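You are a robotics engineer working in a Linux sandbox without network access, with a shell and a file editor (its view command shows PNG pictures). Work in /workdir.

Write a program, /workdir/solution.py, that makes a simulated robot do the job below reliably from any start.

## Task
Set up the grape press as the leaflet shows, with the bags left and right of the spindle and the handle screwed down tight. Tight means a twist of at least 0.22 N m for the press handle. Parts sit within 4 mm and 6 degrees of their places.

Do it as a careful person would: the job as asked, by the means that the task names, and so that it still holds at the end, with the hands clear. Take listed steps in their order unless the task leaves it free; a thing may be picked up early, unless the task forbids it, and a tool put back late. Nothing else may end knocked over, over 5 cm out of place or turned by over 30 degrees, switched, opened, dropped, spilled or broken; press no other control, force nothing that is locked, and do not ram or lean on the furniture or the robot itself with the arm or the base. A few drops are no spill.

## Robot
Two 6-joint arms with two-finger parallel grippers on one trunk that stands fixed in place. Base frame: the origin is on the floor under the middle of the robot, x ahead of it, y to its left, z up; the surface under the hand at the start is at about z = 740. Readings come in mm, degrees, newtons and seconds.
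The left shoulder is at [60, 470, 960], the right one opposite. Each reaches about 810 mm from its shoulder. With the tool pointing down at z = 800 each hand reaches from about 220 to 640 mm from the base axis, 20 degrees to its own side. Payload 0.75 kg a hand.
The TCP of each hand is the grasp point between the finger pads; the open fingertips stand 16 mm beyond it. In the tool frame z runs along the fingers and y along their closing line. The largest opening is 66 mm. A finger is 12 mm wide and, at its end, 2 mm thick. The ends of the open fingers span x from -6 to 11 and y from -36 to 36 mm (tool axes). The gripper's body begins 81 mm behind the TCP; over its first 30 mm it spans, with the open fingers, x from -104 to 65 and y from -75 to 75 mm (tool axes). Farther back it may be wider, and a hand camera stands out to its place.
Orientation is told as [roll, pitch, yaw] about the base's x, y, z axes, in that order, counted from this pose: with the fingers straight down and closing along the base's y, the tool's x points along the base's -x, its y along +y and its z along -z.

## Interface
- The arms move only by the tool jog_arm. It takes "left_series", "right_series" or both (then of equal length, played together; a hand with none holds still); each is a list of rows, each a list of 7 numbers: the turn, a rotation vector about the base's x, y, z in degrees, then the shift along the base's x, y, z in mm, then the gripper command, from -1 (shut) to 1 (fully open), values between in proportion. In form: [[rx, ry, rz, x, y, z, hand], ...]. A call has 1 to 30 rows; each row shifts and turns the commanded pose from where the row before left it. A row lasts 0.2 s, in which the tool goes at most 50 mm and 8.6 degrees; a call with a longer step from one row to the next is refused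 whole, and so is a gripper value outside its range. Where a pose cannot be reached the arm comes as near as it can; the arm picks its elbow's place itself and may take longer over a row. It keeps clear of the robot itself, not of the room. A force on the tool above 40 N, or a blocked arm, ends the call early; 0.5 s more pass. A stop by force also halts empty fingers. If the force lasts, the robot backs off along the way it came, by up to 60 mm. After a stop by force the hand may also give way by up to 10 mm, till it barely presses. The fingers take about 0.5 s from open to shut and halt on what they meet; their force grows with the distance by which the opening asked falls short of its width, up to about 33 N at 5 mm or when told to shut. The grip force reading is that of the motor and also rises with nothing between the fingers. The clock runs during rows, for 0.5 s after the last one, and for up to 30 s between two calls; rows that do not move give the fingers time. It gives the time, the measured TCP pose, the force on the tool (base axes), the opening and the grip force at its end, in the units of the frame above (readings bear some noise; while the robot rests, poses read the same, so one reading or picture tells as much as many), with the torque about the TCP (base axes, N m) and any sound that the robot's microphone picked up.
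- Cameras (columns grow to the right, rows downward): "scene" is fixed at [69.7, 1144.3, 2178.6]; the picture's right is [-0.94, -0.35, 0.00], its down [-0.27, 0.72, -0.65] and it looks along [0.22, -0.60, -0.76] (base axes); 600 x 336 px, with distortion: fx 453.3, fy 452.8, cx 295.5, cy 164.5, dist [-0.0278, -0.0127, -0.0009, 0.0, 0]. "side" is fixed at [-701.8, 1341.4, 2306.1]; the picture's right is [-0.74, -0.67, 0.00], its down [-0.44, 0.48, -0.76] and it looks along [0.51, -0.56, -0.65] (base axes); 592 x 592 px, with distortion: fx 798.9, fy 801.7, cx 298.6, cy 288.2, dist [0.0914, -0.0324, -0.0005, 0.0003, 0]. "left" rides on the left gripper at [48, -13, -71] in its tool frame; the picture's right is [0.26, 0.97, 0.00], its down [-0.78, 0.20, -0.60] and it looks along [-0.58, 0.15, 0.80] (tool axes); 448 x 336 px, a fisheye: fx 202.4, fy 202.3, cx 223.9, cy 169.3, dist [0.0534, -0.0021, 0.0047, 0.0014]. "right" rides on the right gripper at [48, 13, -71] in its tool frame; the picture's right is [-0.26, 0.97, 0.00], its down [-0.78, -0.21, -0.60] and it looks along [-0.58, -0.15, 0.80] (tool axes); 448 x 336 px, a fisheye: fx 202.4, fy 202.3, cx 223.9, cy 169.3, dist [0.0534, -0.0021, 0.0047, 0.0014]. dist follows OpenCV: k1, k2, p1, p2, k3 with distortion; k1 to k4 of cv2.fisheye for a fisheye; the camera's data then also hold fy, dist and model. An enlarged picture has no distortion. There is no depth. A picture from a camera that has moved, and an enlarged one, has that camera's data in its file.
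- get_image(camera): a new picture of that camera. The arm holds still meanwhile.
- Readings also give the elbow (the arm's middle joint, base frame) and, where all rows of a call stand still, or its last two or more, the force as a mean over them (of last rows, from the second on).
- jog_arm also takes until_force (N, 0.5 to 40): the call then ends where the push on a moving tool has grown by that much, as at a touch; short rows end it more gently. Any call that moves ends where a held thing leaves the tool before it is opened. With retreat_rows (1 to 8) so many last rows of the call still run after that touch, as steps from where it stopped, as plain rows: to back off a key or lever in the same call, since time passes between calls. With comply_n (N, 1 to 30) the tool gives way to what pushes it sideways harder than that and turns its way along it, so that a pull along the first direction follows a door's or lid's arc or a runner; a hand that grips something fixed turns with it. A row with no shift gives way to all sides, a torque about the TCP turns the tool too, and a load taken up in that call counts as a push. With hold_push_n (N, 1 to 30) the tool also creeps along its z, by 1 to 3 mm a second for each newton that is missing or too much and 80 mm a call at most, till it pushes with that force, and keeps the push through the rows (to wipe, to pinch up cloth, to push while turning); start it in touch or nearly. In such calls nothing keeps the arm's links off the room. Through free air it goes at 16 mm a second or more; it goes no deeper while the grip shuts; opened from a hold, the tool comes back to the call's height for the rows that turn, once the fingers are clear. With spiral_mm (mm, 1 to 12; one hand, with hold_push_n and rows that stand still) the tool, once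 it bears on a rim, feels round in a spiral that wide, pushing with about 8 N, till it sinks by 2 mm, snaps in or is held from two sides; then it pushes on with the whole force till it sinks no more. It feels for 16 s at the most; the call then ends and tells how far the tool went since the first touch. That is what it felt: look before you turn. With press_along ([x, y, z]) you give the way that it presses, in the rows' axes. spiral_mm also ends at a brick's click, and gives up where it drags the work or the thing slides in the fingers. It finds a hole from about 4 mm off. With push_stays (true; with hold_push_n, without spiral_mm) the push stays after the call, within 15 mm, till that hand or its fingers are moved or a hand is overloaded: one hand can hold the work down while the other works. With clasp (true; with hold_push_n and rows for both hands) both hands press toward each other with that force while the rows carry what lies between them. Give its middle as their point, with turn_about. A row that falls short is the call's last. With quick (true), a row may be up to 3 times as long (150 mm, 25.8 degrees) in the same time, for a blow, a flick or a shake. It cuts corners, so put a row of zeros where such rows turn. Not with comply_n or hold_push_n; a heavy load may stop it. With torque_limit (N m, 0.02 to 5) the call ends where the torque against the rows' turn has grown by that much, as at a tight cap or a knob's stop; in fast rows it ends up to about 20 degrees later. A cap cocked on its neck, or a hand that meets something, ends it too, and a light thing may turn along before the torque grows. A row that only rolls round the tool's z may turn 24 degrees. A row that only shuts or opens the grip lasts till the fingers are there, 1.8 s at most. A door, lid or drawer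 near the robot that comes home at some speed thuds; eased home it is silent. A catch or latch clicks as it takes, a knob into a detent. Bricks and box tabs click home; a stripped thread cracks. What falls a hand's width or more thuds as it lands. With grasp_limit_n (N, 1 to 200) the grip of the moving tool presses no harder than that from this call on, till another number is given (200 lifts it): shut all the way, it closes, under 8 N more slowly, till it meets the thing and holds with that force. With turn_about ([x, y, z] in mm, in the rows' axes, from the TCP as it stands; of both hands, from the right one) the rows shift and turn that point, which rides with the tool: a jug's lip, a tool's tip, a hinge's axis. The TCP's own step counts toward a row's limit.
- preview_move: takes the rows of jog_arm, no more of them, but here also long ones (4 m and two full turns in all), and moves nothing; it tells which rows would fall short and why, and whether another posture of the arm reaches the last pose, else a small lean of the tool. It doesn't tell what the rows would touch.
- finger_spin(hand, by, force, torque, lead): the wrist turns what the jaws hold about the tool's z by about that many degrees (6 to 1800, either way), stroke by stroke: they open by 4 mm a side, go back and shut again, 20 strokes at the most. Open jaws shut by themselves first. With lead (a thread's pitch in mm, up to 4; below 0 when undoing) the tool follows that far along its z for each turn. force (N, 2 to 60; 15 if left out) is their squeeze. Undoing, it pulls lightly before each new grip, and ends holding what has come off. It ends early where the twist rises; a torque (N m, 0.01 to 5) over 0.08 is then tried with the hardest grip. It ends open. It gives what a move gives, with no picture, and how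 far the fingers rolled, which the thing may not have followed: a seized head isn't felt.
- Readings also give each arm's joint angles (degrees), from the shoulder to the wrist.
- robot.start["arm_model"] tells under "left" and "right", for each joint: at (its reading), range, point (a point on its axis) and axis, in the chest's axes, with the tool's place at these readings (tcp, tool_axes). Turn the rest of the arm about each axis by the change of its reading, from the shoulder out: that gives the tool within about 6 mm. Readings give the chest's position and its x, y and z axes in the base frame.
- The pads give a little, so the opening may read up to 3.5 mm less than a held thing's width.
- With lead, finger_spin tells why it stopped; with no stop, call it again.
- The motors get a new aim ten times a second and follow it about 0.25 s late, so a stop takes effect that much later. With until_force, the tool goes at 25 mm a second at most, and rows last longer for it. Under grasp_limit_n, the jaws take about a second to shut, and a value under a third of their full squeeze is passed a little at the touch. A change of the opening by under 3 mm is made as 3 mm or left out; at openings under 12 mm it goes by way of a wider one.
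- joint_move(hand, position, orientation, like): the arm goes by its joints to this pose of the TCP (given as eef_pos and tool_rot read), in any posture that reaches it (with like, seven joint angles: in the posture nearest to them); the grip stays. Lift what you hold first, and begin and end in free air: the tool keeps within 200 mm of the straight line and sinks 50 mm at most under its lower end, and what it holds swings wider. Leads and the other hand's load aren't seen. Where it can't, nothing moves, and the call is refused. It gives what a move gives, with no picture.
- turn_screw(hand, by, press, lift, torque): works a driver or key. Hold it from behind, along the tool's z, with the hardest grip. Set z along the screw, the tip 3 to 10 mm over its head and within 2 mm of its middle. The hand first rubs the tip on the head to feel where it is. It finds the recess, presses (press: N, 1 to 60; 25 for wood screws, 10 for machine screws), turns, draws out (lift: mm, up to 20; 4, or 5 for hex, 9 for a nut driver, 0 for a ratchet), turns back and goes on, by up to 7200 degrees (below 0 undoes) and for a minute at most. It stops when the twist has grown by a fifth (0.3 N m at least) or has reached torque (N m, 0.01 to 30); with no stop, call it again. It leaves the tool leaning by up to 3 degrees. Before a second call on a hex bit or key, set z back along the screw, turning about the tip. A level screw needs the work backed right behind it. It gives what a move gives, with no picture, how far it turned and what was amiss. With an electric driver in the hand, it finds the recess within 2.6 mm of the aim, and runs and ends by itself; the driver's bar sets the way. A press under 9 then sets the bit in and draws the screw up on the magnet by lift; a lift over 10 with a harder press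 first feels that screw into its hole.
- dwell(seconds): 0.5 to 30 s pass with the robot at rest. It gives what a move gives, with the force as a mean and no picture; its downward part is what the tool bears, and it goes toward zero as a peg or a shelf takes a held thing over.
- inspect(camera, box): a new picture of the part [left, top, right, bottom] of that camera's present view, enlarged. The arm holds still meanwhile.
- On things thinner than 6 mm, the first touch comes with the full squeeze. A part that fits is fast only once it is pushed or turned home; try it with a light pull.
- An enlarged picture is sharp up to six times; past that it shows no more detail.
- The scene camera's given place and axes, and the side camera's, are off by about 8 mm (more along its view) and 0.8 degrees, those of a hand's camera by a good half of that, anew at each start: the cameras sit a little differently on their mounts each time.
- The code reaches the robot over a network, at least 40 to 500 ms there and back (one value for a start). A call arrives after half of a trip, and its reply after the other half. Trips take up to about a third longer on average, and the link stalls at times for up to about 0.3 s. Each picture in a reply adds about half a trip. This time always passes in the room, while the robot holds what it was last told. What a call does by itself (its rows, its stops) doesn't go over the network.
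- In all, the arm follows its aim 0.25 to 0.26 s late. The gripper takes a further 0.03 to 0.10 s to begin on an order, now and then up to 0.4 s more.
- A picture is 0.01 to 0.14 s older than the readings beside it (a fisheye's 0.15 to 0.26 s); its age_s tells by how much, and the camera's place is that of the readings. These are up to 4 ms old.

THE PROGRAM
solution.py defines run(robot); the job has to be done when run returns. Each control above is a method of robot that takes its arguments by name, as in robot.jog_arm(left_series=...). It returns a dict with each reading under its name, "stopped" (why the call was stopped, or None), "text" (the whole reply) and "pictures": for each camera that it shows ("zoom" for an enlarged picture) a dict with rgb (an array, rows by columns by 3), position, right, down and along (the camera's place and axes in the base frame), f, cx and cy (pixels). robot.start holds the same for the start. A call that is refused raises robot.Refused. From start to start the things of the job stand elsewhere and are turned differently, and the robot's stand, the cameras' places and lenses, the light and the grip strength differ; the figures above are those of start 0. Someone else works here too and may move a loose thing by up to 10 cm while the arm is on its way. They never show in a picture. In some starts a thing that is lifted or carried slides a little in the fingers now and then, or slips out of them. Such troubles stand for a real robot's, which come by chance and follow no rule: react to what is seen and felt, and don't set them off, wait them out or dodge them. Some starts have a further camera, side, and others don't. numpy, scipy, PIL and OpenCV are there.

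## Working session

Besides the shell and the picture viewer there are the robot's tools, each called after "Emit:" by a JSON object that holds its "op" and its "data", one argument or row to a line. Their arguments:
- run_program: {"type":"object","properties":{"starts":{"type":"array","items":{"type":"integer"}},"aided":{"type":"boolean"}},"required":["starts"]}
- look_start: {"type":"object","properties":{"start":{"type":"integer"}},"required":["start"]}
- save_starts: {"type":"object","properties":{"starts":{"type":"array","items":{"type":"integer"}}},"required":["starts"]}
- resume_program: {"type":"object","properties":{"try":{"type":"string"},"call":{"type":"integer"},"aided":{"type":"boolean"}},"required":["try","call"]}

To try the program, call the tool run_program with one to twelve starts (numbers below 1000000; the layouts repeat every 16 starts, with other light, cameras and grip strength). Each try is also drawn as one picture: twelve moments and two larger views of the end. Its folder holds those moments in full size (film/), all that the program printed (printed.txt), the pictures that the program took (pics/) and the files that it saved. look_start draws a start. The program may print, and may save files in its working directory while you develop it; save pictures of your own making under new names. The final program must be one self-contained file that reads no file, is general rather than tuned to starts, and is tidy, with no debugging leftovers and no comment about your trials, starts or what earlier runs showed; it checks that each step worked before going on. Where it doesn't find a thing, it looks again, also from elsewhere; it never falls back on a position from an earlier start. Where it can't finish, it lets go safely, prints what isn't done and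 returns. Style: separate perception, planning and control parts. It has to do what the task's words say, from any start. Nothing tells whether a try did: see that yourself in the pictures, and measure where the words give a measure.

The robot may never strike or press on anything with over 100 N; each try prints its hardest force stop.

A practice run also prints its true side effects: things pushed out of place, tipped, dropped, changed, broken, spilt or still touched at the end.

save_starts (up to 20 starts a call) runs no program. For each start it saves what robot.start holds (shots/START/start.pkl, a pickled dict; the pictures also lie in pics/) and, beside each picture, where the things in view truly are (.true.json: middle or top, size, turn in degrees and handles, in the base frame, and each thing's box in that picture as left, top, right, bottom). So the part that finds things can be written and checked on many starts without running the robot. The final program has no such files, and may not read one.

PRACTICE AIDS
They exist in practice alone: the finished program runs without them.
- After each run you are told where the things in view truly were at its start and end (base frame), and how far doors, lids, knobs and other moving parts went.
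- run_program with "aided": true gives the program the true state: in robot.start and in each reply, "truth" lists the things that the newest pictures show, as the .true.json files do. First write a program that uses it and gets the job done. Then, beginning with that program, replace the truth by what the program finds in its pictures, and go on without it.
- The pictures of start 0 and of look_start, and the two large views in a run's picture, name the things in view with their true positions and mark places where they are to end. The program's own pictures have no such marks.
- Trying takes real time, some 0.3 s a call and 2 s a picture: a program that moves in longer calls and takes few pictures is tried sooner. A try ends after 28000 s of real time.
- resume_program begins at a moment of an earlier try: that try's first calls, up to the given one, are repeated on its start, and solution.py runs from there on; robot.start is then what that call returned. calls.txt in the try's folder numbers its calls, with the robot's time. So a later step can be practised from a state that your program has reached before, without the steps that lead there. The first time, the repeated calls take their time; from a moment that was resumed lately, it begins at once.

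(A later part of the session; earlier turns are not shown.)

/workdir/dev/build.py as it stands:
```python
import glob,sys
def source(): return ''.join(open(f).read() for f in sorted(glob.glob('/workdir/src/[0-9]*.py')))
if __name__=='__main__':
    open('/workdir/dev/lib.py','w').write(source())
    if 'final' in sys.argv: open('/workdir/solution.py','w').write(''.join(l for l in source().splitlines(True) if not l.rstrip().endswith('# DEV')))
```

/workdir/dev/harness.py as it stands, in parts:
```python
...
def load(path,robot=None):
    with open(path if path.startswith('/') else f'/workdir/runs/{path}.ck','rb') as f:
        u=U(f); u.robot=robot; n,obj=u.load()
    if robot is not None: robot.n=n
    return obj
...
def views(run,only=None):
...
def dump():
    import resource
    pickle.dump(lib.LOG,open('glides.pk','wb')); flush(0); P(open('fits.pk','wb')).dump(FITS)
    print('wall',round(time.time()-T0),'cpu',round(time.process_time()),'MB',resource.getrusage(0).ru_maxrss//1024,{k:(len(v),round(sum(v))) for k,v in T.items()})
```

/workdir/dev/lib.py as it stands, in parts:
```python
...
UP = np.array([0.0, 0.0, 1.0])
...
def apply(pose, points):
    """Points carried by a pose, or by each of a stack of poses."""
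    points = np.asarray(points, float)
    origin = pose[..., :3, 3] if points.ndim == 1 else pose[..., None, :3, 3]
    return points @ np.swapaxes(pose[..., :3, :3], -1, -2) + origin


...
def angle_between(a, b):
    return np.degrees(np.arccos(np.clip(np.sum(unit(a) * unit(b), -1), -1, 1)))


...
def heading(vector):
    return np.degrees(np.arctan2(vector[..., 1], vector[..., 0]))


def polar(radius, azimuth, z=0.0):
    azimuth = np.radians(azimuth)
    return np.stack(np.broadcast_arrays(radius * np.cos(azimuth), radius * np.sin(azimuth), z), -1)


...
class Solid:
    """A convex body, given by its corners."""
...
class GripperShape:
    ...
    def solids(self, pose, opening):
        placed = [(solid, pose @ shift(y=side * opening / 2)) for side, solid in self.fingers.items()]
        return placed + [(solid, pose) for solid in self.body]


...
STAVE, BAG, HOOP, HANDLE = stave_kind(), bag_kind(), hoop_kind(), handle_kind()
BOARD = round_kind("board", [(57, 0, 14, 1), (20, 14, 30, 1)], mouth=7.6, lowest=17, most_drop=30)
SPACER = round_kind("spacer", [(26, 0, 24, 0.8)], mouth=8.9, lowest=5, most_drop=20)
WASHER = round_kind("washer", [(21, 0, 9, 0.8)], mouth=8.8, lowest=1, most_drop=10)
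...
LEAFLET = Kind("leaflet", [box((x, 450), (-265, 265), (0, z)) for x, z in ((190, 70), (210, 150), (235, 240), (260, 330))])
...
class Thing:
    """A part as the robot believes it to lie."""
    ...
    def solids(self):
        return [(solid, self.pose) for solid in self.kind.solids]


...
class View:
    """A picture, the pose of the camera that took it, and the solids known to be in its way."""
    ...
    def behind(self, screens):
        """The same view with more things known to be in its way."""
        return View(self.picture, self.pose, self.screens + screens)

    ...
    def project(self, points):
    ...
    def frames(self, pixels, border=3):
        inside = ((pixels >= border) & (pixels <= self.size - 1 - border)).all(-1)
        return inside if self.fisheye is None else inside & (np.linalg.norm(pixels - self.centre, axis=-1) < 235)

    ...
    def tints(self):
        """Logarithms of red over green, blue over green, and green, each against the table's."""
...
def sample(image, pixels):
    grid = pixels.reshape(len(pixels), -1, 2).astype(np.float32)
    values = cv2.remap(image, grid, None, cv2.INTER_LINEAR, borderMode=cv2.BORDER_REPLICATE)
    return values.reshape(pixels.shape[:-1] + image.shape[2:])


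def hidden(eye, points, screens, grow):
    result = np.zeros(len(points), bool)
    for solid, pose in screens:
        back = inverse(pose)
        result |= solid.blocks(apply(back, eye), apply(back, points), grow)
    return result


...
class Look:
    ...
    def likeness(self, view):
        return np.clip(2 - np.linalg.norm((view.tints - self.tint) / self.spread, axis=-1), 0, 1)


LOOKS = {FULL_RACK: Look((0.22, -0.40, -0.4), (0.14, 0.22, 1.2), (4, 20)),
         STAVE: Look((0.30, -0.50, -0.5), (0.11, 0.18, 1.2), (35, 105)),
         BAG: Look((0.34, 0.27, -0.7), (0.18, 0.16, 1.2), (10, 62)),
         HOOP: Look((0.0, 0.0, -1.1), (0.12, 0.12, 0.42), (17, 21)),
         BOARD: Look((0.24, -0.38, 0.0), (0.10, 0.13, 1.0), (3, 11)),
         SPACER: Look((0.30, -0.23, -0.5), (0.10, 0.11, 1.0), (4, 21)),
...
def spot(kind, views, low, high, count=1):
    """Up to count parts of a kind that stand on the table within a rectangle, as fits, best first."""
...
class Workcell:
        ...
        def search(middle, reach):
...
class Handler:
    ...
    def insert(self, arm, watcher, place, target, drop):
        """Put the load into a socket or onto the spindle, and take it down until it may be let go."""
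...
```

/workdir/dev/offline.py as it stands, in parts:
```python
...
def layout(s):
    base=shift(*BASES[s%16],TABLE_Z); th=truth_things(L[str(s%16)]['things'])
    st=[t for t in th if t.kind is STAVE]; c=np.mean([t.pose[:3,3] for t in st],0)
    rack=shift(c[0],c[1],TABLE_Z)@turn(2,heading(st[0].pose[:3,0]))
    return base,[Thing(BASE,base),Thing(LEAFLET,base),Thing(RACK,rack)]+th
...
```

```bash
cd /workdir; cat src/60_control.py; cat dev/harness.py; cat solution.py; ls runs | sed 's/_start.*//' | sort | uniq -c | tail -22
```

```text
# ======================================================================================
# Control
# ======================================================================================

LOG = []  # DEV
PROBE = lambda arm: ""  # DEV
CHECKPOINT = lambda name, thing: None  # DEV
class Trouble(Exception):
    """A step did not go as planned."""


class GiveUp(Exception):
    """The job cannot be finished."""


class Blocked(Trouble):
    """A hand does not get to where it was sent."""


def reported_tool(reply, hand):
    pose = shift(*reply[hand + "_eef_pos"])
    pose[:3, :3] = Rotation.from_euler("xyz", reply[hand + "_tool_rot"], degrees=True).as_matrix()
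    return pose @ TOOL_DOWN


def reported_camera(picture):
    pose = shift(*picture["position"])
    axes = np.array([picture["right"], picture["down"], picture["along"]]).T
    pose[:3, :3] = Rotation.from_matrix(axes).as_matrix()
    return pose


class Arm:
    """One arm with its gripper and camera. Poses and joint angles are true ones, not readings."""
    # The soft joints come to rest off their aim: by their weight, and by friction against the last motion.
    DROOP, DROOP_PER_LOAD = np.array([0, -0.33, 0, 0, 0, 0]), np.array([0, 0.16, 0.19, 0.2, 0, 0])
    LAG, LAG_PER_LOAD = np.array([0.07, 0.28, 0.35, 0.15, 0.17, 0.08]), np.array([0, 0.055, 0, 0, 0, 0])
    DEAD_BAND = np.array([0.06, 0.3, 0.25, 0.15, 0.15, 0.2])
    GIVE = 0.19  # degrees per N m

    def __init__(self, robot, hand):
        self.robot, self.hand, self.lens = robot, hand, robot.start["pictures"][hand]
        self.model = ArmModel(hand, inverse(reported_tool(robot.start, hand)) @ reported_camera(self.lens))
        self.take_readings(robot.start)
        self.grip, self.trim, self.direction = 1.0, np.zeros(6), np.zeros(6)
        self.aim = self.resting_aim()  # the commanded pose, from which the robot counts its rows
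        self.synchronised = False  # whether the robot is known to have the same aim
        self.load, self.held_width = None, 0.0  # the Thing in the hand, with its pose in the tool frame

    def take_readings(self, reply):
        """Joint readings, made finer by the reported tool pose."""
        coarse, back = np.delete(reply[self.hand + "_joint angles"], 2), inverse(reported_tool(reply, self.hand))

        def residuals(joints):
            miss = back @ tool_pose(self.hand, joints)
            return np.r_[(joints - coarse) / 0.04, miss[:3, 3] / 0.1, rotation_vector(miss) / 0.07]

        self.readings = robust_fit(residuals, coarse, 0, 1, iterations=1)
        self.opening, self.force, self.moment = (reply[f"{self.hand}_{name}"] for name in ("grip_width", "force", "moment"))
        self.finger_force = reply[self.hand + "_finger_force"]  # DEV

    def joints(self):
        return self.model.true_joints(self.readings)

    def pose(self):
        return tool_pose(self.hand, self.joints())

    def load_pose(self):
        return self.pose() @ self.load.pose

    def solids(self):
        return arm_solids(self.hand, self.joints(), self.opening)

    def balls(self, joints=None):
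        load = [np.append(self.load.middle(), self.load.kind.radius)] if self.load else np.empty((0, 4))
        return arm_balls(self.hand, self.joints() if joints is None else joints, load)

    def allowance(self, joints):
        """By how much the soft joints have to be aimed off, to come to rest at a posture."""
        torques = gravity_torques(self.hand, joints)
        return self.direction * (self.LAG + self.LAG_PER_LOAD * np.abs(torques)) - self.DROOP - self.DROOP_PER_LOAD * torques

    def resting_aim(self):
        """The aim at which the arm would rest in free air as it does now."""
        return tool_pose(self.hand, self.readings + self.allowance(self.joints()))

    def astray(self):
        """How far the arm is from where its aim should put it, in millimetres; a degree counts as six."""
        step = step_between(self.resting_aim(), self.aim)
        return max(np.linalg.norm(step[3:]), 6 * np.linalg.norm(step[:3]))

    def rows_for(self, aims):
        """The aims, with more in between where a step is too long for a row."""
        return [pose for a, b in zip([self.aim, *aims], aims) for pose in poses_toward(a, b, 49, 8.4)]

    def series(self, aims):
        """The rows that take the commanded pose through the aims."""
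        rows = [[*step_between(a, b).tolist(), self.grip] for a, b in zip([self.aim, *aims], aims)]
        return {self.hand + "_series": rows}

    def in_reach(self, aims):
        """Ask the robot whether it can take the tool through the aims."""
        stride = (len(aims) + 29) // 30
        try:
            text = self.robot.preview_move(**self.series(aims[(len(aims) - 1) % stride::stride]))["text"]
            if "every row is in reach" not in text: print('   PREVIEW', self.hand, len(aims), text[:200], solve_joints(self.hand, aims[-1]).round())  # DEV
            return "every row is in reach" in text
        except self.robot.Refused:
            return False

    def play(self, aims):
        """Take the commanded pose through the aims, with one row for each where the step is short enough."""
        path = self.rows_for(aims)
        for first in range(0, len(path), 30):
            part = path[first:first + 30]
            reply = self.robot.jog_arm(**self.series(part))
            self.take_readings(reply)
            self.aim = reported_tool(reply, self.hand) if reply["stopped"] else part[-1]
            if reply["stopped"]:
                raise Trouble(f"the {self.hand} arm {reply['stopped']}")
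            if self.astray() > 50:
                self.aim = self.resting_aim()
                raise Trouble(f"the {self.hand} arm does not follow its aim")

    def wait(self, seconds):
        self.take_readings(self.robot.dwell(seconds=seconds))

    def regain_aim(self, rise):
        """Rise clear of what the hand may touch. If it is far from where it should be, reckon its aim anew."""
        self.trim, self.synchronised = np.zeros(6), False
        postures = [solve_joints(self.hand, shift(z=height) @ self.pose(), min(JOINT_LOW[2], self.joints()[2]))
                    for height in np.linspace(0, rise, 6)[1:]]
        aims = self.aims_through(postures) if rise else [self.aim]
        self.take_readings(self.robot.jog_arm(**self.series(self.rows_for(aims))))
        self.aim = aims[-1]
        print('   regain', self.hand, rise, 'astray', round(self.astray(), 1))  # DEV
        if self.astray() > 25:
            self.aim = self.resting_aim()

    def synchronise(self):
        """In free air, give the robot the aim as an absolute pose."""
        angles = Rotation.from_matrix((self.aim @ TOOL_DOWN)[:3, :3]).as_euler("xyz", degrees=True)
        before = self.pose()  # DEV
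        try:
            reply = self.robot.joint_move(hand=self.hand, position=self.aim[:3, 3].tolist(), orientation=angles.tolist(),
                                          like=np.insert(self.readings, 2, 0).tolist())
        except self.robot.Refused:
            print('   SYNC refused', self.hand)  # DEV
            return
        self.take_readings(reply)
        self.synchronised = not reply["stopped"]
        print('   sync', self.hand, step_between(before, self.pose()).round(1))  # DEV

    def aims_through(self, postures, extra=0.0, still_shoulder=False):
        """One aim for each posture, such that the soft joints end up there, and the last one once more."""
        if np.abs(np.diff([self.joints(), *postures], axis=0)).max() > 45:
            raise Trouble(f"the {self.hand} wrist would have to swing round")
        aims, last = [], self.joints()
        shoulder = solve_joints(self.hand, self.aim)[1]
        for joints in postures:
            moving = np.abs(joints - last) > self.DEAD_BAND
            self.direction = np.where(moving, np.sign(joints - last), self.direction)
            last = np.where(moving, joints, last)
            aim = self.model.readings(joints) + self.allowance(joints) + self.trim + extra
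            aim[1:3] = shoulder if still_shoulder else min(aim[1], JOINT_HIGH[1] + 0.9), max(aim[2], 15.0)
            aims.append(tool_pose(self.hand, aim))
        return aims + aims[-1:]

    def paced(self, corners, pace):
        """Postures along the corners, about pace mm apart, with gentle ends."""
        corners = np.array(corners)
        legs = np.diff(corners, axis=0)
        travel = np.linalg.norm(np.diff(tool_pose(self.hand, corners)[:, :3, 3], axis=0), axis=1)
        marks = np.r_[0, np.cumsum(np.maximum(travel, 7 * np.abs(legs).max(1)) + 1e-6)]
        share = np.linspace(0, 1, int(1.3 * marks[-1] / pace) + 2)[1:]
        share = 0.4 * share + 0.3 * (1 - np.cos(np.pi * share))
        return [np.array([np.interp(s * marks[-1], marks, column) for column in corners.T]) for s in share]

    def follow(self, route):
        """Travel along a route, unless the robot says that it cannot. Tells whether it did."""
        up, across, down = route
        postures = self.paced(up, 18) if len(up) > 1 else []
        for leg in zip(across, across[1:]):
            postures += self.paced(leg, 40)
        postures += self.paced(down, 18) if len(down) > 1 else []
        self.trim *= 0.5
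        aims = self.aims_through(postures)
        possible = self.in_reach(aims)
        if possible:
            self.play(aims)
        return possible

    def without_shoulder(self, pose, point):
        """A posture that takes a point of the tool to its aim by the less sticky joints alone, or None."""
        def residuals(others):
            tool = tool_pose(self.hand, np.insert(others, 1, now[1]))
            return np.r_[(apply(tool, point) - apply(pose, point)) / 0.25, rotation_vector(tool @ inverse(pose))]

        now, exact = self.joints(), solve_joints(self.hand, pose)
        others = robust_fit(residuals, np.delete(exact, 1), 0, 1, iterations=2)
        good = abs(exact[1] - now[1]) < 1.2 and np.linalg.norm(residuals(others)) < 0.8 and others[1] > JOINT_LOW[2] - 4
        return np.insert(others, 1, now[1]) if good else None

    def glide(self, pose, point=PAD, pace=8.0, push=0.0, toward=-UP):
        """Go straight to a pose nearby, pressing the point on with so many newtons. Returns the joints' shortfall."""
        start = self.pose()
        step = step_between(start, pose)  # DEV
        postures = solve_joints(self.hand, np.array(poses_toward(start, pose, pace, pace / 4)), JOINT_LOW[2] - 4)
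        fine = self.without_shoulder(pose, point)
        if fine is not None:
            postures = np.linspace(self.joints(), fine, len(postures) + 1)[1:]
        pressing = joint_torques(self.hand, arm_frames(self.hand, postures[-1]), [(5, push, apply(pose, point))], toward)
        self.play(self.aims_through(postures, self.GIVE * pressing, fine is not None))
        LOG.append(dict(hand=self.hand, fine=fine is not None, want=postures[-1], got=self.joints(), start=solve_joints(self.hand, start), readings=self.readings, aim=solve_joints(self.hand, self.aim), trim=self.trim.copy(), direction=self.direction.copy(), push=push, n=self.robot.n, miss=self.miss(pose, point), step=step, force=self.force, moment=self.moment, load=self.load and self.load.kind.name))  # DEV
        return (postures[-1] - self.joints()) * [1, fine is None, 1, 1, 1, 1]

    def miss(self, pose, point):
        """How far a point of the tool frame is from where the pose would put it."""
        return apply(self.pose(), point) - apply(pose, point)

    def settle(self, pose, point, tolerance, rise_tolerance=3.0, tries=4):
        """Glide and trim until a point of the tool frame is within the tolerances, sideways and in height."""
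        for attempt in range(tries + 3):
            shortfall, miss = self.glide(pose, point), self.miss(pose, point)
            size, aside = np.linalg.norm(miss), np.hypot(*miss[:2])
            if abs(miss[2]) > 5: print('      far', attempt, miss.round(1), shortfall.round(2), self.direction, self.trim.round(2), self.force)  # DEV
            if miss[2] > rise_tolerance and self.force[2] > 16:
                break
            self.trim = np.clip(self.trim + (min(0.7, 5 / size) if size > 2.5 else 0.4) * shortfall, -2, 2)
            if aside < tolerance + 0.08 * attempt and abs(miss[2]) < rise_tolerance:
                return
            if attempt + 1 >= tries and aside < tolerance + 4 and abs(miss[2]) < rise_tolerance + 3:
                return
        self.trim = np.zeros(6)
        self.rise(1)
        raise Blocked(f"the {self.hand} hand is held up by something")

    def hold_load_at(self, pose, tolerance, rise_tolerance=3.0, tries=4):
        self.settle(pose @ inverse(self.load.pose), self.load.pose[:3, 3], tolerance, rise_tolerance, tries)

    def trace(self, poses):
        """Pass through the poses, one to a row."""
        self.play(self.aims_through(solve_joints(self.hand, np.array(poses), JOINT_LOW[2] - 4)))

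    def rise(self, height):
        self.glide(shift(z=height) @ self.pose())

    def open_to(self, opening):
        self.grip = float(np.clip(2 * opening / MAX_OPENING - 1, -1, 1))
        self.play([self.aim] * 3)

    def blank_view(self, joints=None):
        """What the camera's geometry is at a posture, without taking a picture."""
        return View(self.lens, self.model.camera(self.joints() if joints is None else joints))

    def picture(self, points=None, border=0.1, wait=True):
        """The camera's whole view, or the part of it round the points, enlarged."""
        if wait:
            self.wait(0.5)
        view = self.blank_view()
        if points is None:
            return View(self.robot.get_image(camera=self.hand)["pictures"][self.hand], view.pose)
        pixels = np.clip(view.project(points), 0, view.size)
        middle, half = (pixels.min(0) + pixels.max(0)) / 2, max((0.5 + border) * np.ptp(pixels, axis=0).max(), 35)
        corners = np.r_[np.maximum(middle - half, 0), np.minimum(middle + half, view.size)]
        return View(self.robot.inspect(camera=self.hand, box=[int(c) for c in corners])["pictures"]["zoom"], view.pose)
"""dev only: logging robot proxy + checkpoints"""
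import pickle, os, time, numpy as np
T={}; T0=time.time()
import lib
np.set_printoptions(suppress=True,linewidth=200)
class Proxy:
    def __init__(s,robot,n=0): s._r=robot; s.n=n; s.Refused=robot.Refused; s.start=robot.start; s.truth=robot.start.get('truth'); s.time=0
    def __getattr__(s,name):
        f=getattr(s._r,name)
        def call(**k):
            s.n+=1; t=time.time(); r=f(**k); T.setdefault(name,[]).append(time.time()-t)
            if r.get('truth'): s.truth=r['truth']
            s.time=r.get('time_s',s.time)
            snd=[(k,v) for k,v in r.items() if 'sound' in k and v]
            if snd: print('   SOUND',s.n,snd)
            if r.get('stopped'): print('   STOPPED',s.n,r['stopped'])
            return r
        return call
class P(pickle.Pickler):
    def persistent_id(s,o):
        if isinstance(o,Proxy): return 'robot'
        if isinstance(o,lib.Kind): return [k for k,v in vars(lib).items() if v is o][0]
class U(pickle.Unpickler):
    def persistent_load(s,i): return s.robot if i=='robot' else getattr(lib,i)
def save(name,robot,obj):
    with open(name+'.ck','wb') as f: P(f).dump((robot.n,obj))
    print('checkpoint',name,'call',robot.n,'time',robot.time)
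def load(path,robot=None):
    with open(path if path.startswith('/') else f'/workdir/runs/{path}.ck','rb') as f:
        u=U(f); u.robot=robot; n,obj=u.load()
    if robot is not None: robot.n=n
    return obj
VIEWS=[]; ROBOT=[]; FITS=[]
_pic=lib.Arm.picture
def flush(keep):
    while len(VIEWS)>keep:
        d=VIEWS.pop(0); v=lib.View({k:x for k,x in d['view'].picture.items()},d['view'].pose,d['view'].screens); v.doubt=d['view'].doubt
        v.rgb=v.picture['rgb']=None; v.screens=[(s.corners.astype(np.float32),p) for s,p in v.screens]; d['view']=v
        with open('views.pk','ab') as f: P(f).dump(d)
def picture(s,*a,**k):
    v=_pic(s,*a,**k); v.n=s.robot.n; ROBOT[:]=[s.robot]; VIEWS.append(dict(n=s.robot.n,hand=s.hand,readings=s.readings.copy(),opening=s.opening,view=v)); flush(6); return v
lib.Arm.picture=picture
_bf=lib.best_fit
def best_fit(kind,pose,views,spread,frame=None,**k):
    import inspect
    f=_bf(kind,pose,views,spread,frame,**k)
    if ROBOT:
        word={'spacer':'block'}.get(kind.name,kind.name); m=lib.apply(f.pose,kind.middle)
        t=min([t for t in ROBOT[0].truth or [] if word in t['name']],key=lambda t:np.linalg.norm(m-t['centre']),default=None)
        f.truth=t and np.r_[m-t['centre'],t['tilt']]
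        FITS.append(dict(by=inspect.stack()[2].function,n=ROBOT[0].n,kind=kind,pose=pose,spread=spread,frame=frame,views=[getattr(v,'n',None) for v in views],fit=f.pose,share=f.share,truth=t))
    return f
def _wrap(kind,pose,views,spread,frame=None,widenings=(1,2,4)): return best_fit(kind,pose,views,spread,frame,widenings=widenings)
lib.best_fit=_wrap
def views(run,only=None):
    import glob,cv2
    out=[]; files=iter(sorted((p for p in glob.glob(f'/workdir/runs/{run}/pics/*.png') if '/000_' not in p),key=lambda p:int(os.path.basename(p).split('_')[0])))
    with open(f'/workdir/runs/{run}/views.pk','rb') as f:
        while f.peek(1):
            u=U(f); u.robot=None; d=u.load(); v=d['view']; name=next(files)
            if only is not None and d['n'] not in only: continue
            v.rgb=v.picture['rgb']=cv2.imread(name)[:,:,::-1].copy()
            v.screens=[(lib.Solid(c),p) for c,p in v.screens]; out.append(d)
    return out
lib.Arm.interrupted=False; lib.Thing.lost=False
def dump():
    import resource
    pickle.dump(lib.LOG,open('glides.pk','wb')); flush(0); P(open('fits.pk','wb')).dump(FITS)
    print('wall',round(time.time()-T0),'cpu',round(time.process_time()),'MB',resource.getrusage(0).ru_maxrss//1024,{k:(len(v),round(sum(v))) for k,v in T.items()})
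import sys; sys.path.insert(0,'/workdir/dev')
from exp import *
def tell(robot,word): 
    return [(t['centre'],t['yaw'],t['tilt']) for t in robot.truth or [] if word in t['name']]
def tow_test(robot,a,rng):
    c=a.cell; h=c.loose(HANDLE)[0]; p0=h.pose.copy()
    S=Situation(c.models,HANDLE,c.others(h))
    for _ in range(20):
        target=p0.copy(); target[:2,3]=c.base[:2,3]+[rng.uniform(-140,-122),rng.uniform(-40,40)]
        o=cheapest(o for o in S.picks(target,grasps=HANDLE.tows) if o and o.grasp.width<12 and c.models[o.hand].room(solve_joints(o.hand,p0@inverse(target)@o.tool()))>3)
        if o and o.cost<1.2 and np.linalg.norm(apply(target,HANDLE.points)[:,:2]-c.base[:2,3],axis=1).min()>100: break
    else: return
    o.part_pose=p0@inverse(target)@o.part_pose
    a.handler.slide(h,o,target); print('SET',h.pose[:2,3].round(1),tell(robot,'handle'))
    h.pose=p0; h.lost=True
    place=Place(HANDLE,p0)
    c.find_again(h,[p0]); print('FOUND',h.pose[:2,3].round(1),tell(robot,'handle'))
    print('CARRY',plan_carry(c.models,c.things,[h],place,lambda:[]) is not None)
    a.tow(HANDLE); print('TOWED',h.pose[:2,3].round(1),round(heading(h.pose[:,0])),tell(robot,'handle'), plan_carry(c.models,c.things,[h],place,lambda:[]) is not None)
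def drop_test(robot,a,rng,kind,i,tag):
    c=a.cell; place=leaflet_places(c.base)[i]
    cand=[t for t in c.loose(kind) if not t.lost]
    cr=plan_carry(c.models,c.things,cand,place,lambda:[])
    if not cr: return
    a.handler.pick(cr.thing,cr.pick); arm=c.arms[cr.pick.hand]
    h=rng.uniform(20,130); h=reachable_height(arm,arm.pose(),10,h)
    arm.glide(shift(z=h)@arm.pose(),pace=14); at=arm.load_pose()
    arm.grip=float(np.clip(2*(arm.opening+5)/66-1,-1,1)); arm.play([arm.aim,shift(z=6)@arm.aim,shift(z=12)@arm.aim]); arm.load=None
    c.recover(); n0=robot.n
    last=cr.thing.middle(); nearer,farther=sorted(c.arms.values(),key=lambda arm:np.linalg.norm(SHOULDER[arm.hand]-last)); T=[]
    for arm,turn_away in ((nearer,0),(nearer,25),(farther,0)):
        c.park(c.arms[OTHER[arm.hand]]); c.overlook(arm,last,[280,350],turn_away); T.append(robot.truth)
    H.P(open(f'drop{tag}.pk','wb')).dump(dict(n0=n0,n1=robot.n,truth=T,at=at,was=cr.thing.pose,kind=kind,things=c.things,base=c.base))
    known=[t.middle() for t in c.things if t.kind is kind]
    word=kind.name
    print('DROP',tag,'h',round(h+30),'from',cr.thing.middle().round(),[x for x in tell(robot,word) if all(np.linalg.norm(k-x[0])>9 for k in known)])
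def run(robot):
    rng=np.random.default_rng(start_number())
    with session(robot,tail=1) as robot:
        c=Workcell(robot); a=Assembly(c)
        for step in (c.wake,c.calibrate_arms,c.survey): c.persist(step)
        H.save('survey',robot,a)
        for f in [lambda:tow_test(robot,a,rng)]+[lambda k=k,i=i,tag=tag:drop_test(robot,a,rng,k,i,tag) for k,i,tag in ((BAG,0,'b0'),(BAG,1,'b1'),(STAVE,4,'s0'),(STAVE,6,'s1'),(STAVE,8,'s2'))]:
            try: f()
            except (Trouble,GiveUp) as e:
                print('Trouble',e); c.recover()
                for arm in c.arms.values():
                    if arm.load: arm.open_to(60); arm.load=None
      1 020
      1 021
      1 022
      1 023
      1 024
     12 025
      1 026
      1 027
     12 028
      1 029
      1 030
      2 031
     12 032
      1 033
     12 034
      6 035
     12 036
      5 037
      1 038
      1 039
     12 040
     12 041
```

```bash
cd /workdir; cat dev/offline.py; ls dev; ls runs/041_start125 | head -30; cat runs/041_start125/log.txt | tail; df -h . | tail -1; for r in 025 028 032 034 036 040 041; do ls -d runs/${r}_* | head -1; ls runs/${r}_*/views.pk 2>/dev/null | wc -l; done
```

```text
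from lib import *
import json,time
L=json.load(open('/workdir/dev/layouts.json'))
BASES=[(510,50),(560,-50),(510,-50),(560,0),(560,-50),(560,-50),(560,0),(560,-100),(510,-100),(510,-150),(510,-50),(560,0),(510,-150),(510,-50),(510,50),(560,-100)]
KN={'stave':STAVE,'hoop':HOOP,'bag':BAG,'board':BOARD,'block':SPACER,'washer':WASHER,'handle':HANDLE}
def truth_things(T):
    out=[]
    for t in T:
        k=KN.get(t['name'].split()[-1])
        if k: out.append(Thing(k,shift(t['centre'][0],t['centre'][1],t['foot_top_z'][0])@turn(2,t['yaw'])))
    return out
def layout(s):
    base=shift(*BASES[s%16],TABLE_Z); th=truth_things(L[str(s%16)]['things'])
    st=[t for t in th if t.kind is STAVE]; c=np.mean([t.pose[:3,3] for t in st],0)
    rack=shift(c[0],c[1],TABLE_Z)@turn(2,heading(st[0].pose[:3,0]))
    return base,[Thing(BASE,base),Thing(LEAFLET,base),Thing(RACK,rack)]+th
def desc(o): return '-' if o is None else '%s t%d w%d d%.0f c%.1f'%(o.hand[0].upper(),round(angle_between(o.grasp.pose[:3,2],-UP)),o.grasp.width,o.drop,o.cost)
def best(os,f=lambda o:True): return min([o for o in os if o and f(o)],key=lambda o:o.cost,default=None)
__pycache__
bagfits.py
basefit.py
build.py
calcam.py
cam.py
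ctl.py
ed.py
edge.py
exp.py
fallback_036.py
geo1.pkl
geo1.py
harness.py
kcal.py
kcal2.py
kin.py
layouts.json
lib.py
look.py
mont.py
moved_mc.py
offline.py
plan_all.py
plot.py
pr.sh
shape.py
show.py
vis.py
calls.txt
film
film.png
fits.pk
glides.pk
log.txt
pics
printed.txt
solution.py
views.pk
  File "/workdir/dev/exp.py", line 10, in session
    try: yield H.Proxy(robot)
         ^^^^^^^^^^^^^^^^^^^^
  File "solution.py", line 41, in run
    for step in (c.wake,c.calibrate_arms,c.survey): c.persist(step)
                                                    ~~~~~~~~~^^^^^^
  File "/workdir/dev/lib.py", line 1613, in persist
    raise GiveUp(reason)
lib.GiveUp: not found: washer
wall 925 cpu 176 MB 379 {'jog_arm': (157, 331), 'joint_move': (6, 4), 'preview_move': (138, 91), 'dwell': (128, 142), 'get_image': (98, 123), 'inspect': (26, 45)}
/dev/vda        252G  9.7G   72G  12% /
runs/025_start16
12
runs/028_start32
12
runs/032_start48
12
runs/034_start64
12
runs/036_start80
0
runs/040_start101
12
runs/041_start112
12
```

```bash
cd /workdir; cat > dev/surveys.py <<'E'
"""survey views of earlier runs, with truth"""
import sys; sys.path.insert(0,'/workdir/dev')
from offline import *
import harness as H, glob, re, os, pickle, lib
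def runs():
    return [os.path.basename(p) for r in ('025','028','032','034','040','041','042','043','044','045','046','047','048') for p in sorted(glob.glob(f'/workdir/runs/{r}_*')) if os.path.exists(p+'/views.pk')]
def survey_views(run):
    cache=f'/tmp/sv_{run}.pk'
    if not os.path.exists(cache):
        log=open(f'/workdir/runs/{run}/log.txt').read(); m=re.search(r'checkpoint survey call (\d+)',log); end=int(m.group(1)) if m else 10**6
        V=H.views(run,range(end+1)); out=[]
        for d in V[::-1]:
            if d['view'].fisheye is None: break
            out.append(d['view'])
        out=out[::-1]
        pickle.dump([(v.picture,v.pose,[(s.corners,p) for s,p in v.screens]) for v in out],open(cache,'wb'))
    return [View(pic,pose,[(Solid(c),p) for c,p in scr]) for pic,pose,scr in pickle.load(open(cache,'rb'))]
def start_of(run): return int(run.split('start')[1])
E
python3 dev/build.py; cat > /tmp/t1.py <<'E'
import sys; sys.path.insert(0,'/workdir/dev')
from surveys import *
rows=[]
for run in runs():
    try: V=survey_views(run)
    except Exception as e: print(run,'ERR',repr(e)[:80]); continue
    base,things=layout(start_of(run))
    for i,v in enumerate(V[:10]):
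        for t in things:
            k=t.kind
            if k not in (WASHER,HOOP,BOARD,SPACER,HANDLE,BAG): continue
            loc={WASHER:polar(15,np.arange(0,360,30),9),HOOP:polar(70,np.arange(0,360,45),22),BOARD:polar(42,np.arange(0,360,30),14),SPACER:polar(18,np.arange(0,360,30),24),
                 HANDLE:np.array([[x,0,21] for x in (-64,-40,-12,12,40,64)]),BAG:np.array([[-3,y,69] for y in (-20,-10,0,10,20)])}[k]
            P=apply(t.pose,loc); scr=v.screens+[s for o in things if o is not t and o.kind is not LEAFLET for s in o.solids()]
            px=v.project(P); ok=v.frames(px,8)&~hidden(v.eye,P,scr,4)
            if ok.mean()>0.7:
                rows.append((run,i,k.name,np.median(sample(v.tints,px[ok][None])[0],0),np.median(sample(v.smooth,px[ok][None])[0],0),np.median(sample(LOOKS[k].likeness(v),px[ok][None])[0]),np.linalg.norm(v.eye-P[0]),angle_between(v.eye-P.mean(0),UP),heading(v.eye-P.mean(0))))
    print(run,len(V),end='; ',flush=True)
pickle.dump(rows,open('/tmp/tints.pk','wb'))
E
time python3 /tmp/t1.py
```

```text
025_start16 ERR FileNotFoundError(2, 'No such file or directory')
025_start17 ERR FileNotFoundError(2, 'No such file or directory')
025_start18 ERR FileNotFoundError(2, 'No such file or directory')
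025_start19 ERR FileNotFoundError(2, 'No such file or directory')
025_start20 ERR FileNotFoundError(2, 'No such file or directory')
025_start22 ERR FileNotFoundError(2, 'No such file or directory')
025_start23 ERR FileNotFoundError(2, 'No such file or directory')
025_start24 ERR FileNotFoundError(2, 'No such file or directory')
025_start27 ERR FileNotFoundError(2, 'No such file or directory')
025_start28 ERR FileNotFoundError(2, 'No such file or directory')
025_start30 ERR FileNotFoundError(2, 'No such file or directory')
025_start31 ERR FileNotFoundError(2, 'No such file or directory')
028_start32 10; 028_start33 10; 028_start35 10; 028_start36 10; 028_start38 10; 028_start39 10; 028_start40 10; 028_start41 10; 028_start43 10; 028_start44 10; 028_start46 10; 028_start47 10; 032_start48 10; 032_start49 10; 032_start51 10; 032_start54 10; 032_start55 10; 032_start56 10; 032_start57 10; 032_start58 10; 032_start60 10; 032_start61 10; 032_start62 10; 032_start63 10; 034_start64 10; 034_start65 10; 034_start66 10; 034_start67 10; 034_start68 10; 034_start69 10; 034_start70 10; 034_start71 10; 034_start73 10; 034_start76 10; 034_start78 10; 034_start79 10; 040_start101 10; 040_start102 10; 040_start103 10; 040_start104 10; 040_start105 10; 040_start107 10; 040_start108 10; 040_start110 10; 040_start111 10; 040_start96 10; 040_start97 10; 040_start99 10; 041_start112 10; 041_start113 10; 041_start114 10; 041_start115 10; 041_start116 10; 041_start118 10; 041_start119 10; 041_start120 10; 041_start121 10; 041_start122 10; 041_start124 10; 041_start125 90; 
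real	1m5.151s
user	1m0.076s
sys	0m2.282s
```

```bash
cd /workdir; cat > /tmp/t2.py <<'E'
import pickle,numpy as np
np.set_printoptions(suppress=True,linewidth=200,precision=2)
rows=pickle.load(open('/tmp/tints.pk','rb'))
for k in ('washer','hoop','board','spacer','handle','bag'):
    R=[r for r in rows if r[2]==k]; T=np.array([r[3] for r in R]); Lk=np.array([r[5] for r in R])
    print(k,len(R),'pct',np.percentile(T,[1,5,50,95,99],axis=0).T.round(2).tolist(),'like<0.5:',(Lk<0.5).mean().round(3))
    runs=sorted({r[0] for r in R}); m=sorted((np.mean([r[5] for r in R if r[0]==u]),u) for u in runs)
    print('   worst',[(round(float(a),2),u[-3:]) for a,u in m[:6]])
for r in rows:
    if r[2]=='washer' and r[5]<0.6: print(r[0],r[1],r[3],r[4].round(),round(float(r[5]),2),np.round(r[6:]))
E
python3 /tmp/t2.py
```

```text
washer 195 pct [[-0.05, 0.03, 0.15, 0.22, 0.23], [-0.78, -0.75, -0.62, -0.3, -0.25], [-0.3, -0.24, 0.01, 0.35, 0.42]] like<0.5: 0.113
   worst [(0.0, '125'), (0.46, '119'), (0.49, '113'), (0.56, 't96'), (0.6, '112'), (0.6, '103')]
hoop 194 pct [[-0.07, -0.05, -0.01, 0.01, 0.02], [-0.02, -0.01, 0.01, 0.05, 0.09], [-0.89, -0.87, -0.73, -0.43, -0.32]] like<0.5: 0.093
   worst [(0.45, 't39'), (0.51, '112'), (0.56, 't96'), (0.56, 't64'), (0.59, 't48'), (0.68, 't32')]
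board 166 pct [[0.17, 0.18, 0.22, 0.24, 0.25], [-0.42, -0.41, -0.37, -0.29, -0.26], [-0.03, -0.01, 0.06, 0.16, 0.18]] like<0.5: 0.0
   worst [(0.86, '114'), (0.95, 't36'), (0.99, 't57'), (0.99, 't41'), (1.0, 't43'), (1.0, 't32')]
spacer 413 pct [[0.18, 0.2, 0.28, 0.33, 0.35], [-0.3, -0.28, -0.22, -0.13, -0.1], [-0.7, -0.64, -0.48, -0.3, -0.23]] like<0.5: 0.015
   worst [(0.76, 't32'), (0.79, 't56'), (0.84, '116'), (0.86, 't79'), (0.89, 't64'), (0.9, '112')]
handle 124 pct [[0.08, 0.29, 0.6, 0.78, 0.81], [-0.09, -0.08, -0.03, 0.02, 0.07], [-1.01, -0.84, -0.58, -0.17, 0.01]] like<0.5: 0.056
   worst [(0.34, 't71'), (0.36, 't55'), (0.39, '119'), (0.54, 't39'), (0.69, '103'), (0.91, '124')]
bag 400 pct [[0.18, 0.23, 0.37, 0.42, 0.43], [0.17, 0.19, 0.32, 0.36, 0.38], [-0.86, -0.82, -0.7, -0.42, -0.32]] like<0.5: 0.0
   worst [(0.97, 't44'), (0.97, 't55'), (0.99, 't67'), (0.99, 't71'), (1.0, 't46'), (1.0, 't76')]
028_start32 3 [ 0.08 -0.33  0.14] [169. 145.  83.] 0.46 [ 413.   35. -139.]
028_start36 4 [ 0.05 -0.26  0.12] [167. 140.  93.] 0.23 [ 586.   55. -124.]
028_start39 2 [ 0.15 -0.49 -0.09] [84. 68. 34.] 0.37 [391.  38.  21.]
032_start48 3 [ 0.11 -0.4   0.02] [200. 170.  90.] 0.6 [ 464.   31. -136.]
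032_start48 4 [ 0.1  -0.29  0.06] [214. 180. 118.] 0.39 [ 566.   46. -133.]
032_start49 1 [-0.04 -0.42  0.34] [253. 238. 132.] 0.4 [414.  23.  -3.]
032_start55 2 [ 0.14 -0.32  0.01] [125. 114.  71.] 0.41 [392.  40.  21.]
032_start61 3 [-0.05 -0.3   0.62] [240. 228. 139.] 0.0 [383.  34. -63.]
034_start64 3 [ 0.05 -0.34  0.19] [179. 156.  94.] 0.44 [ 421.   37. -137.]
034_start65 1 [ 0.02 -0.4   0.34] [220. 198. 116.] 0.55 [412.  23.  -9.]
034_start68 4 [ 0.07 -0.27  0.04] [131. 107.  68.] 0.22 [ 587.   56. -123.]
034_start71 2 [ 0.13 -0.36  0.03] [174. 144.  84.] 0.48 [399.  38.  21.]
034_start71 3 [-0.01 -0.32  0.13] [207. 183. 123.] 0.0 [345.  21.  20.]
034_start79 9 [ 0.1  -0.39  0.  ] [145. 123.  74.] 0.49 [ 662.   54. -132.]
040_start103 2 [ 0.13 -0.36  0.03] [163. 138.  84.] 0.57 [397.  39.  20.]
040_start103 3 [-0.02 -0.26  0.24] [205. 185. 129.] 0.0 [335.  18.   7.]
040_start96 2 [ 0.09 -0.37 -0.03] [139. 122.  75.] 0.57 [ 337.   18. -118.]
040_start96 3 [ 0.07 -0.32  0.18] [155. 137.  80.] 0.4 [ 420.   37. -137.]
040_start96 4 [ 0.1  -0.3   0.12] [158. 143.  97.] 0.15 [ 564.   46. -132.]
041_start112 3 [ 0.07 -0.31  0.13] [207. 169. 100.] 0.46 [ 483.   34. -136.]
041_start112 4 [ 0.08 -0.29  0.1 ] [208. 172. 113.] 0.34 [ 573.   46. -133.]
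041_start113 1 [-0.02 -0.24  0.3 ] [241. 237. 168.] 0.0 [371.  30.   2.]
041_start116 4 [ 0.09 -0.35  0.14] [169. 139.  87.] 0.45 [ 590.   55. -125.]
041_start119 3 [ 0.01 -0.31  0.17] [199. 169. 112.] 0.01 [341.  21.  24.]
041_start125 0 [-0.12 -0.24  0.45] [254. 250. 163.] 0.0 [395.   6.  12.]
041_start125 2 [-0.05 -0.25  0.42] [230. 211. 136.] 0.0 [420.  41. -43.]
```

```bash
cd /workdir; cat >> /tmp/t2.py <<'E'
print()
for r in rows:
    if r[2] in('handle','hoop') and r[5]<0.4: print(r[2],r[0],r[1],r[3],r[4].round(),round(float(r[5]),2),np.round(r[6:]))
E
python3 /tmp/t2.py | sed -n '/^$/,$p'
cat > dev/survey_eval.py <<'E'
import sys; sys.path.insert(0,'/workdir/dev')
from surveys import *
def evaluate(run,subset=slice(0,10)):
    V=survey_views(run)[subset]; base,things=layout(start_of(run))
    wanted = {FULL_RACK: 1, BAG: 2, HOOP: 1, BOARD: 1, SPACER: 2, WASHER: 1, HANDLE: 1}
    found=[Thing(BASE,base)]; middle=base[:2,3]; out={}
    for kind,count in wanted.items():
        screens=[s for t in found for s in t.solids()]
        fits=spot(kind,[v.behind(screens) for v in V],middle-[310,650],middle+[290,650],count+1)
        true=[t for t in things if t.kind is (RACK if kind is FULL_RACK else kind)]
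        res=[(round(float(f.score),2),round(float(f.share),2),round(float(min(np.linalg.norm((f.pose-t.pose)[:2,3]) for t in true)),1)) for f in fits]
        out[kind.name]=(count,res)
        found+=[Thing(kind,f.pose) for f in fits[:count]]
    return out
if __name__=='__main__':
    from multiprocessing import Pool
    R=[r for r in runs() if not r.startswith('025')]
    with Pool(2) as p: O=p.map(evaluate,R)
    for k in O[0]:
        good=sorted((min([r[0] for r in o[k][1][:o[k][0]] if r[2]<8]+[9]) if sum(r[2]<8 for r in o[k][1][:o[k][0]])==o[k][0] else 0,u[-3:]) for o,u in zip(O,R))
        shares=sorted((r[1],u[-3:]) for o,u in zip(O,R) for r in o[k][1] if r[2]<8)
        bad=sorted(((r[0],r[1],u[-3:]) for o,u in zip(O,R) for r in o[k][1] if r[2]>=8),reverse=True)
        print(k,'lowest',good[:5],'median',good[len(good)//2][0],'\n    shares',shares[:4],'maxerr',max(r[2] for o in O for r in o[k][1] if r[2]<8),'\n    false',len(bad),bad[:5])
E
export OMP_NUM_THREADS=1 OPENBLAS_NUM_THREADS=1; time python3 dev/survey_eval.py; python3 -c "
import json;L=json.load(open('/workdir/dev/layouts.json'));print(sorted({t['name'] for l in L.values() for t in l['things']}))"
```

```text
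hoop 028_start32 6 [-0.    0.02 -0.41] [109. 104.  90.] 0.33 [ 346.   34. -158.]
handle 028_start39 7 [ 0.15 -0.02 -0.17] [105.  82.  70.] 0.11 [444.  41. -31.]
hoop 028_start39 8 [-0.06 -0.01 -0.42] [66. 60. 51.] 0.3 [488.  46. 128.]
hoop 028_start39 9 [-0.09 -0.   -0.35] [61. 56. 48.] 0.09 [634.  51. 127.]
hoop 028_start43 9 [-0.04  0.   -0.44] [108. 107.  96.] 0.39 [667.  52. 136.]
hoop 032_start48 6 [-0.    0.03 -0.27] [120. 111.  99.] 0.03 [ 425.   28. -153.]
handle 032_start55 7 [ 0.08  0.   -0.01] [157. 136. 127.] 0.0 [445.  42. -31.]
handle 032_start55 8 [ 0.21  0.02 -0.17] [157. 118. 108.] 0.25 [420.  20. -36.]
hoop 032_start63 9 [-0.04  0.01 -0.42] [81. 72. 60.] 0.35 [615.  51. 137.]
hoop 034_start64 9 [-0.07  0.   -0.39] [84. 75. 64.] 0.34 [544.  57. 140.]
hoop 034_start66 9 [-0.03  0.02 -0.43] [91. 86. 79.] 0.38 [570.  50. 135.]
handle 034_start71 7 [0.07 0.   0.04] [160. 131. 114.] 0.0 [445.  42. -30.]
handle 034_start71 8 [ 0.18 -0.   -0.13] [149. 110.  93.] 0.12 [423.  20. -48.]
hoop 040_start96 6 [-0.01  0.02 -0.32] [103. 102.  96.] 0.14 [ 434.   28. -152.]
hoop 041_start112 9 [-0.1   0.07 -0.18] [116. 107.  95.] 0.0 [544.  57. 139.]
hoop 041_start114 9 [-0.02  0.04 -0.43] [114. 104.  92.] 0.39 [533.  56. 132.]
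handle 041_start119 7 [0.08 0.01 0.02] [169. 134. 113.] 0.0 [444.  42. -31.]
hoop 041_start121 4 [-0.03 -0.02 -0.38] [106.  99.  84.] 0.27 [675.  63. 118.]
rack of staves lowest [(0, '103'), (0, '119'), (0, 't39'), (0, 't55'), (0, 't71')] median 0.68 
    shares [(0.54, 't63'), (0.55, 't47'), (0.56, 't36'), (0.58, '116')] maxerr 7.2 
    false 6 [(0.72, 0.68, 't55'), (0.71, 0.67, '119'), (0.7, 0.71, 't71'), (0.66, 0.66, 't39'), (0.63, 0.65, '103')]
bag lowest [(0, '103'), (0, '104'), (0, '118'), (0, '119'), (0, '120')] median 0.5 
    shares [(0.43, '116'), (0.48, 't62'), (0.49, 't33'), (0.52, '111')] maxerr 7.8 
    false 14 [(0.6, 0.61, '103'), (0.58, 0.73, 't32'), (0.58, 0.58, 't71'), (0.57, 0.6, '119'), (0.57, 0.57, 't71')]
hoop lowest [(0, '103'), (0, '105'), (0, '112'), (0, '119'), (0, 't32')] median 0.61 
    shares [(0.61, 't51'), (0.61, 't63'), (0.61, 't66'), (0.62, '104')] maxerr 7.9 
    false 12 [(0.63, 0.76, '103'), (0.63, 0.7, 't48'), (0.62, 0.72, 't96'), (0.62, 0.71, '119'), (0.62, 0.67, 't55')]
board lowest [(0, '103'), (0, '112'), (0, '119'), (0, 't32'), (0, 't39')] median 0.88 
    shares [(0.61, '114'), (0.61, 't51'), (0.63, 't66'), (0.66, '104')] maxerr 7.9 
    false 10 [(0.92, 0.81, 't39'), (0.91, 0.81, '119'), (0.91, 0.77, 't71'), (0.9, 0.83, '103'), (0.9, 0.7, 't55')]
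spacer lowest [(0, '103'), (0, '112'), (0, 't32'), (0, 't36'), (0, 't48')] median 0.71 
    shares [(0.55, '116'), (0.55, 't36'), (0.55, 't47'), (0.55, 't63')] maxerr 7.9 
    false 29 [(0.76, 0.67, 't32'), (0.75, 0.65, 't32'), (0.73, 0.68, 't96'), (0.73, 0.61, '103'), (0.72, 0.71, 't48')]
washer lowest [(0, '103'), (0, '112'), (0, '119'), (0, '125'), (0, 't32')] median 0.72 
    shares [(0.52, 't68'), (0.57, '116'), (0.59, 't36'), (0.59, 't40')] maxerr 7.8 
    false 10 [(0.78, 0.74, 't55'), (0.78, 0.66, 't32'), (0.75, 0.69, '112'), (0.74, 0.73, 't48'), (0.73, 0.73, 't64')]
handle lowest [(0, '119'), (0, 't39'), (0, 't71'), (0.67, 't55'), (0.68, '103')] median 0.78 
    shares [(0.61, 't49'), (0.68, '121'), (0.7, '113'), (0.73, 't55')] maxerr 7.9 
    false 3 [(0.68, 0.65, 't39'), (0.67, 0.71, '119'), (0.66, 0.7, 't71')]
['grape bag', 'iron hoop', 'oak stave', 'press handle', 'pressing board', 'spacer block', 'thrust washer']
real	4m51.212s
user	8m52.710s
sys	0m4.729s
```

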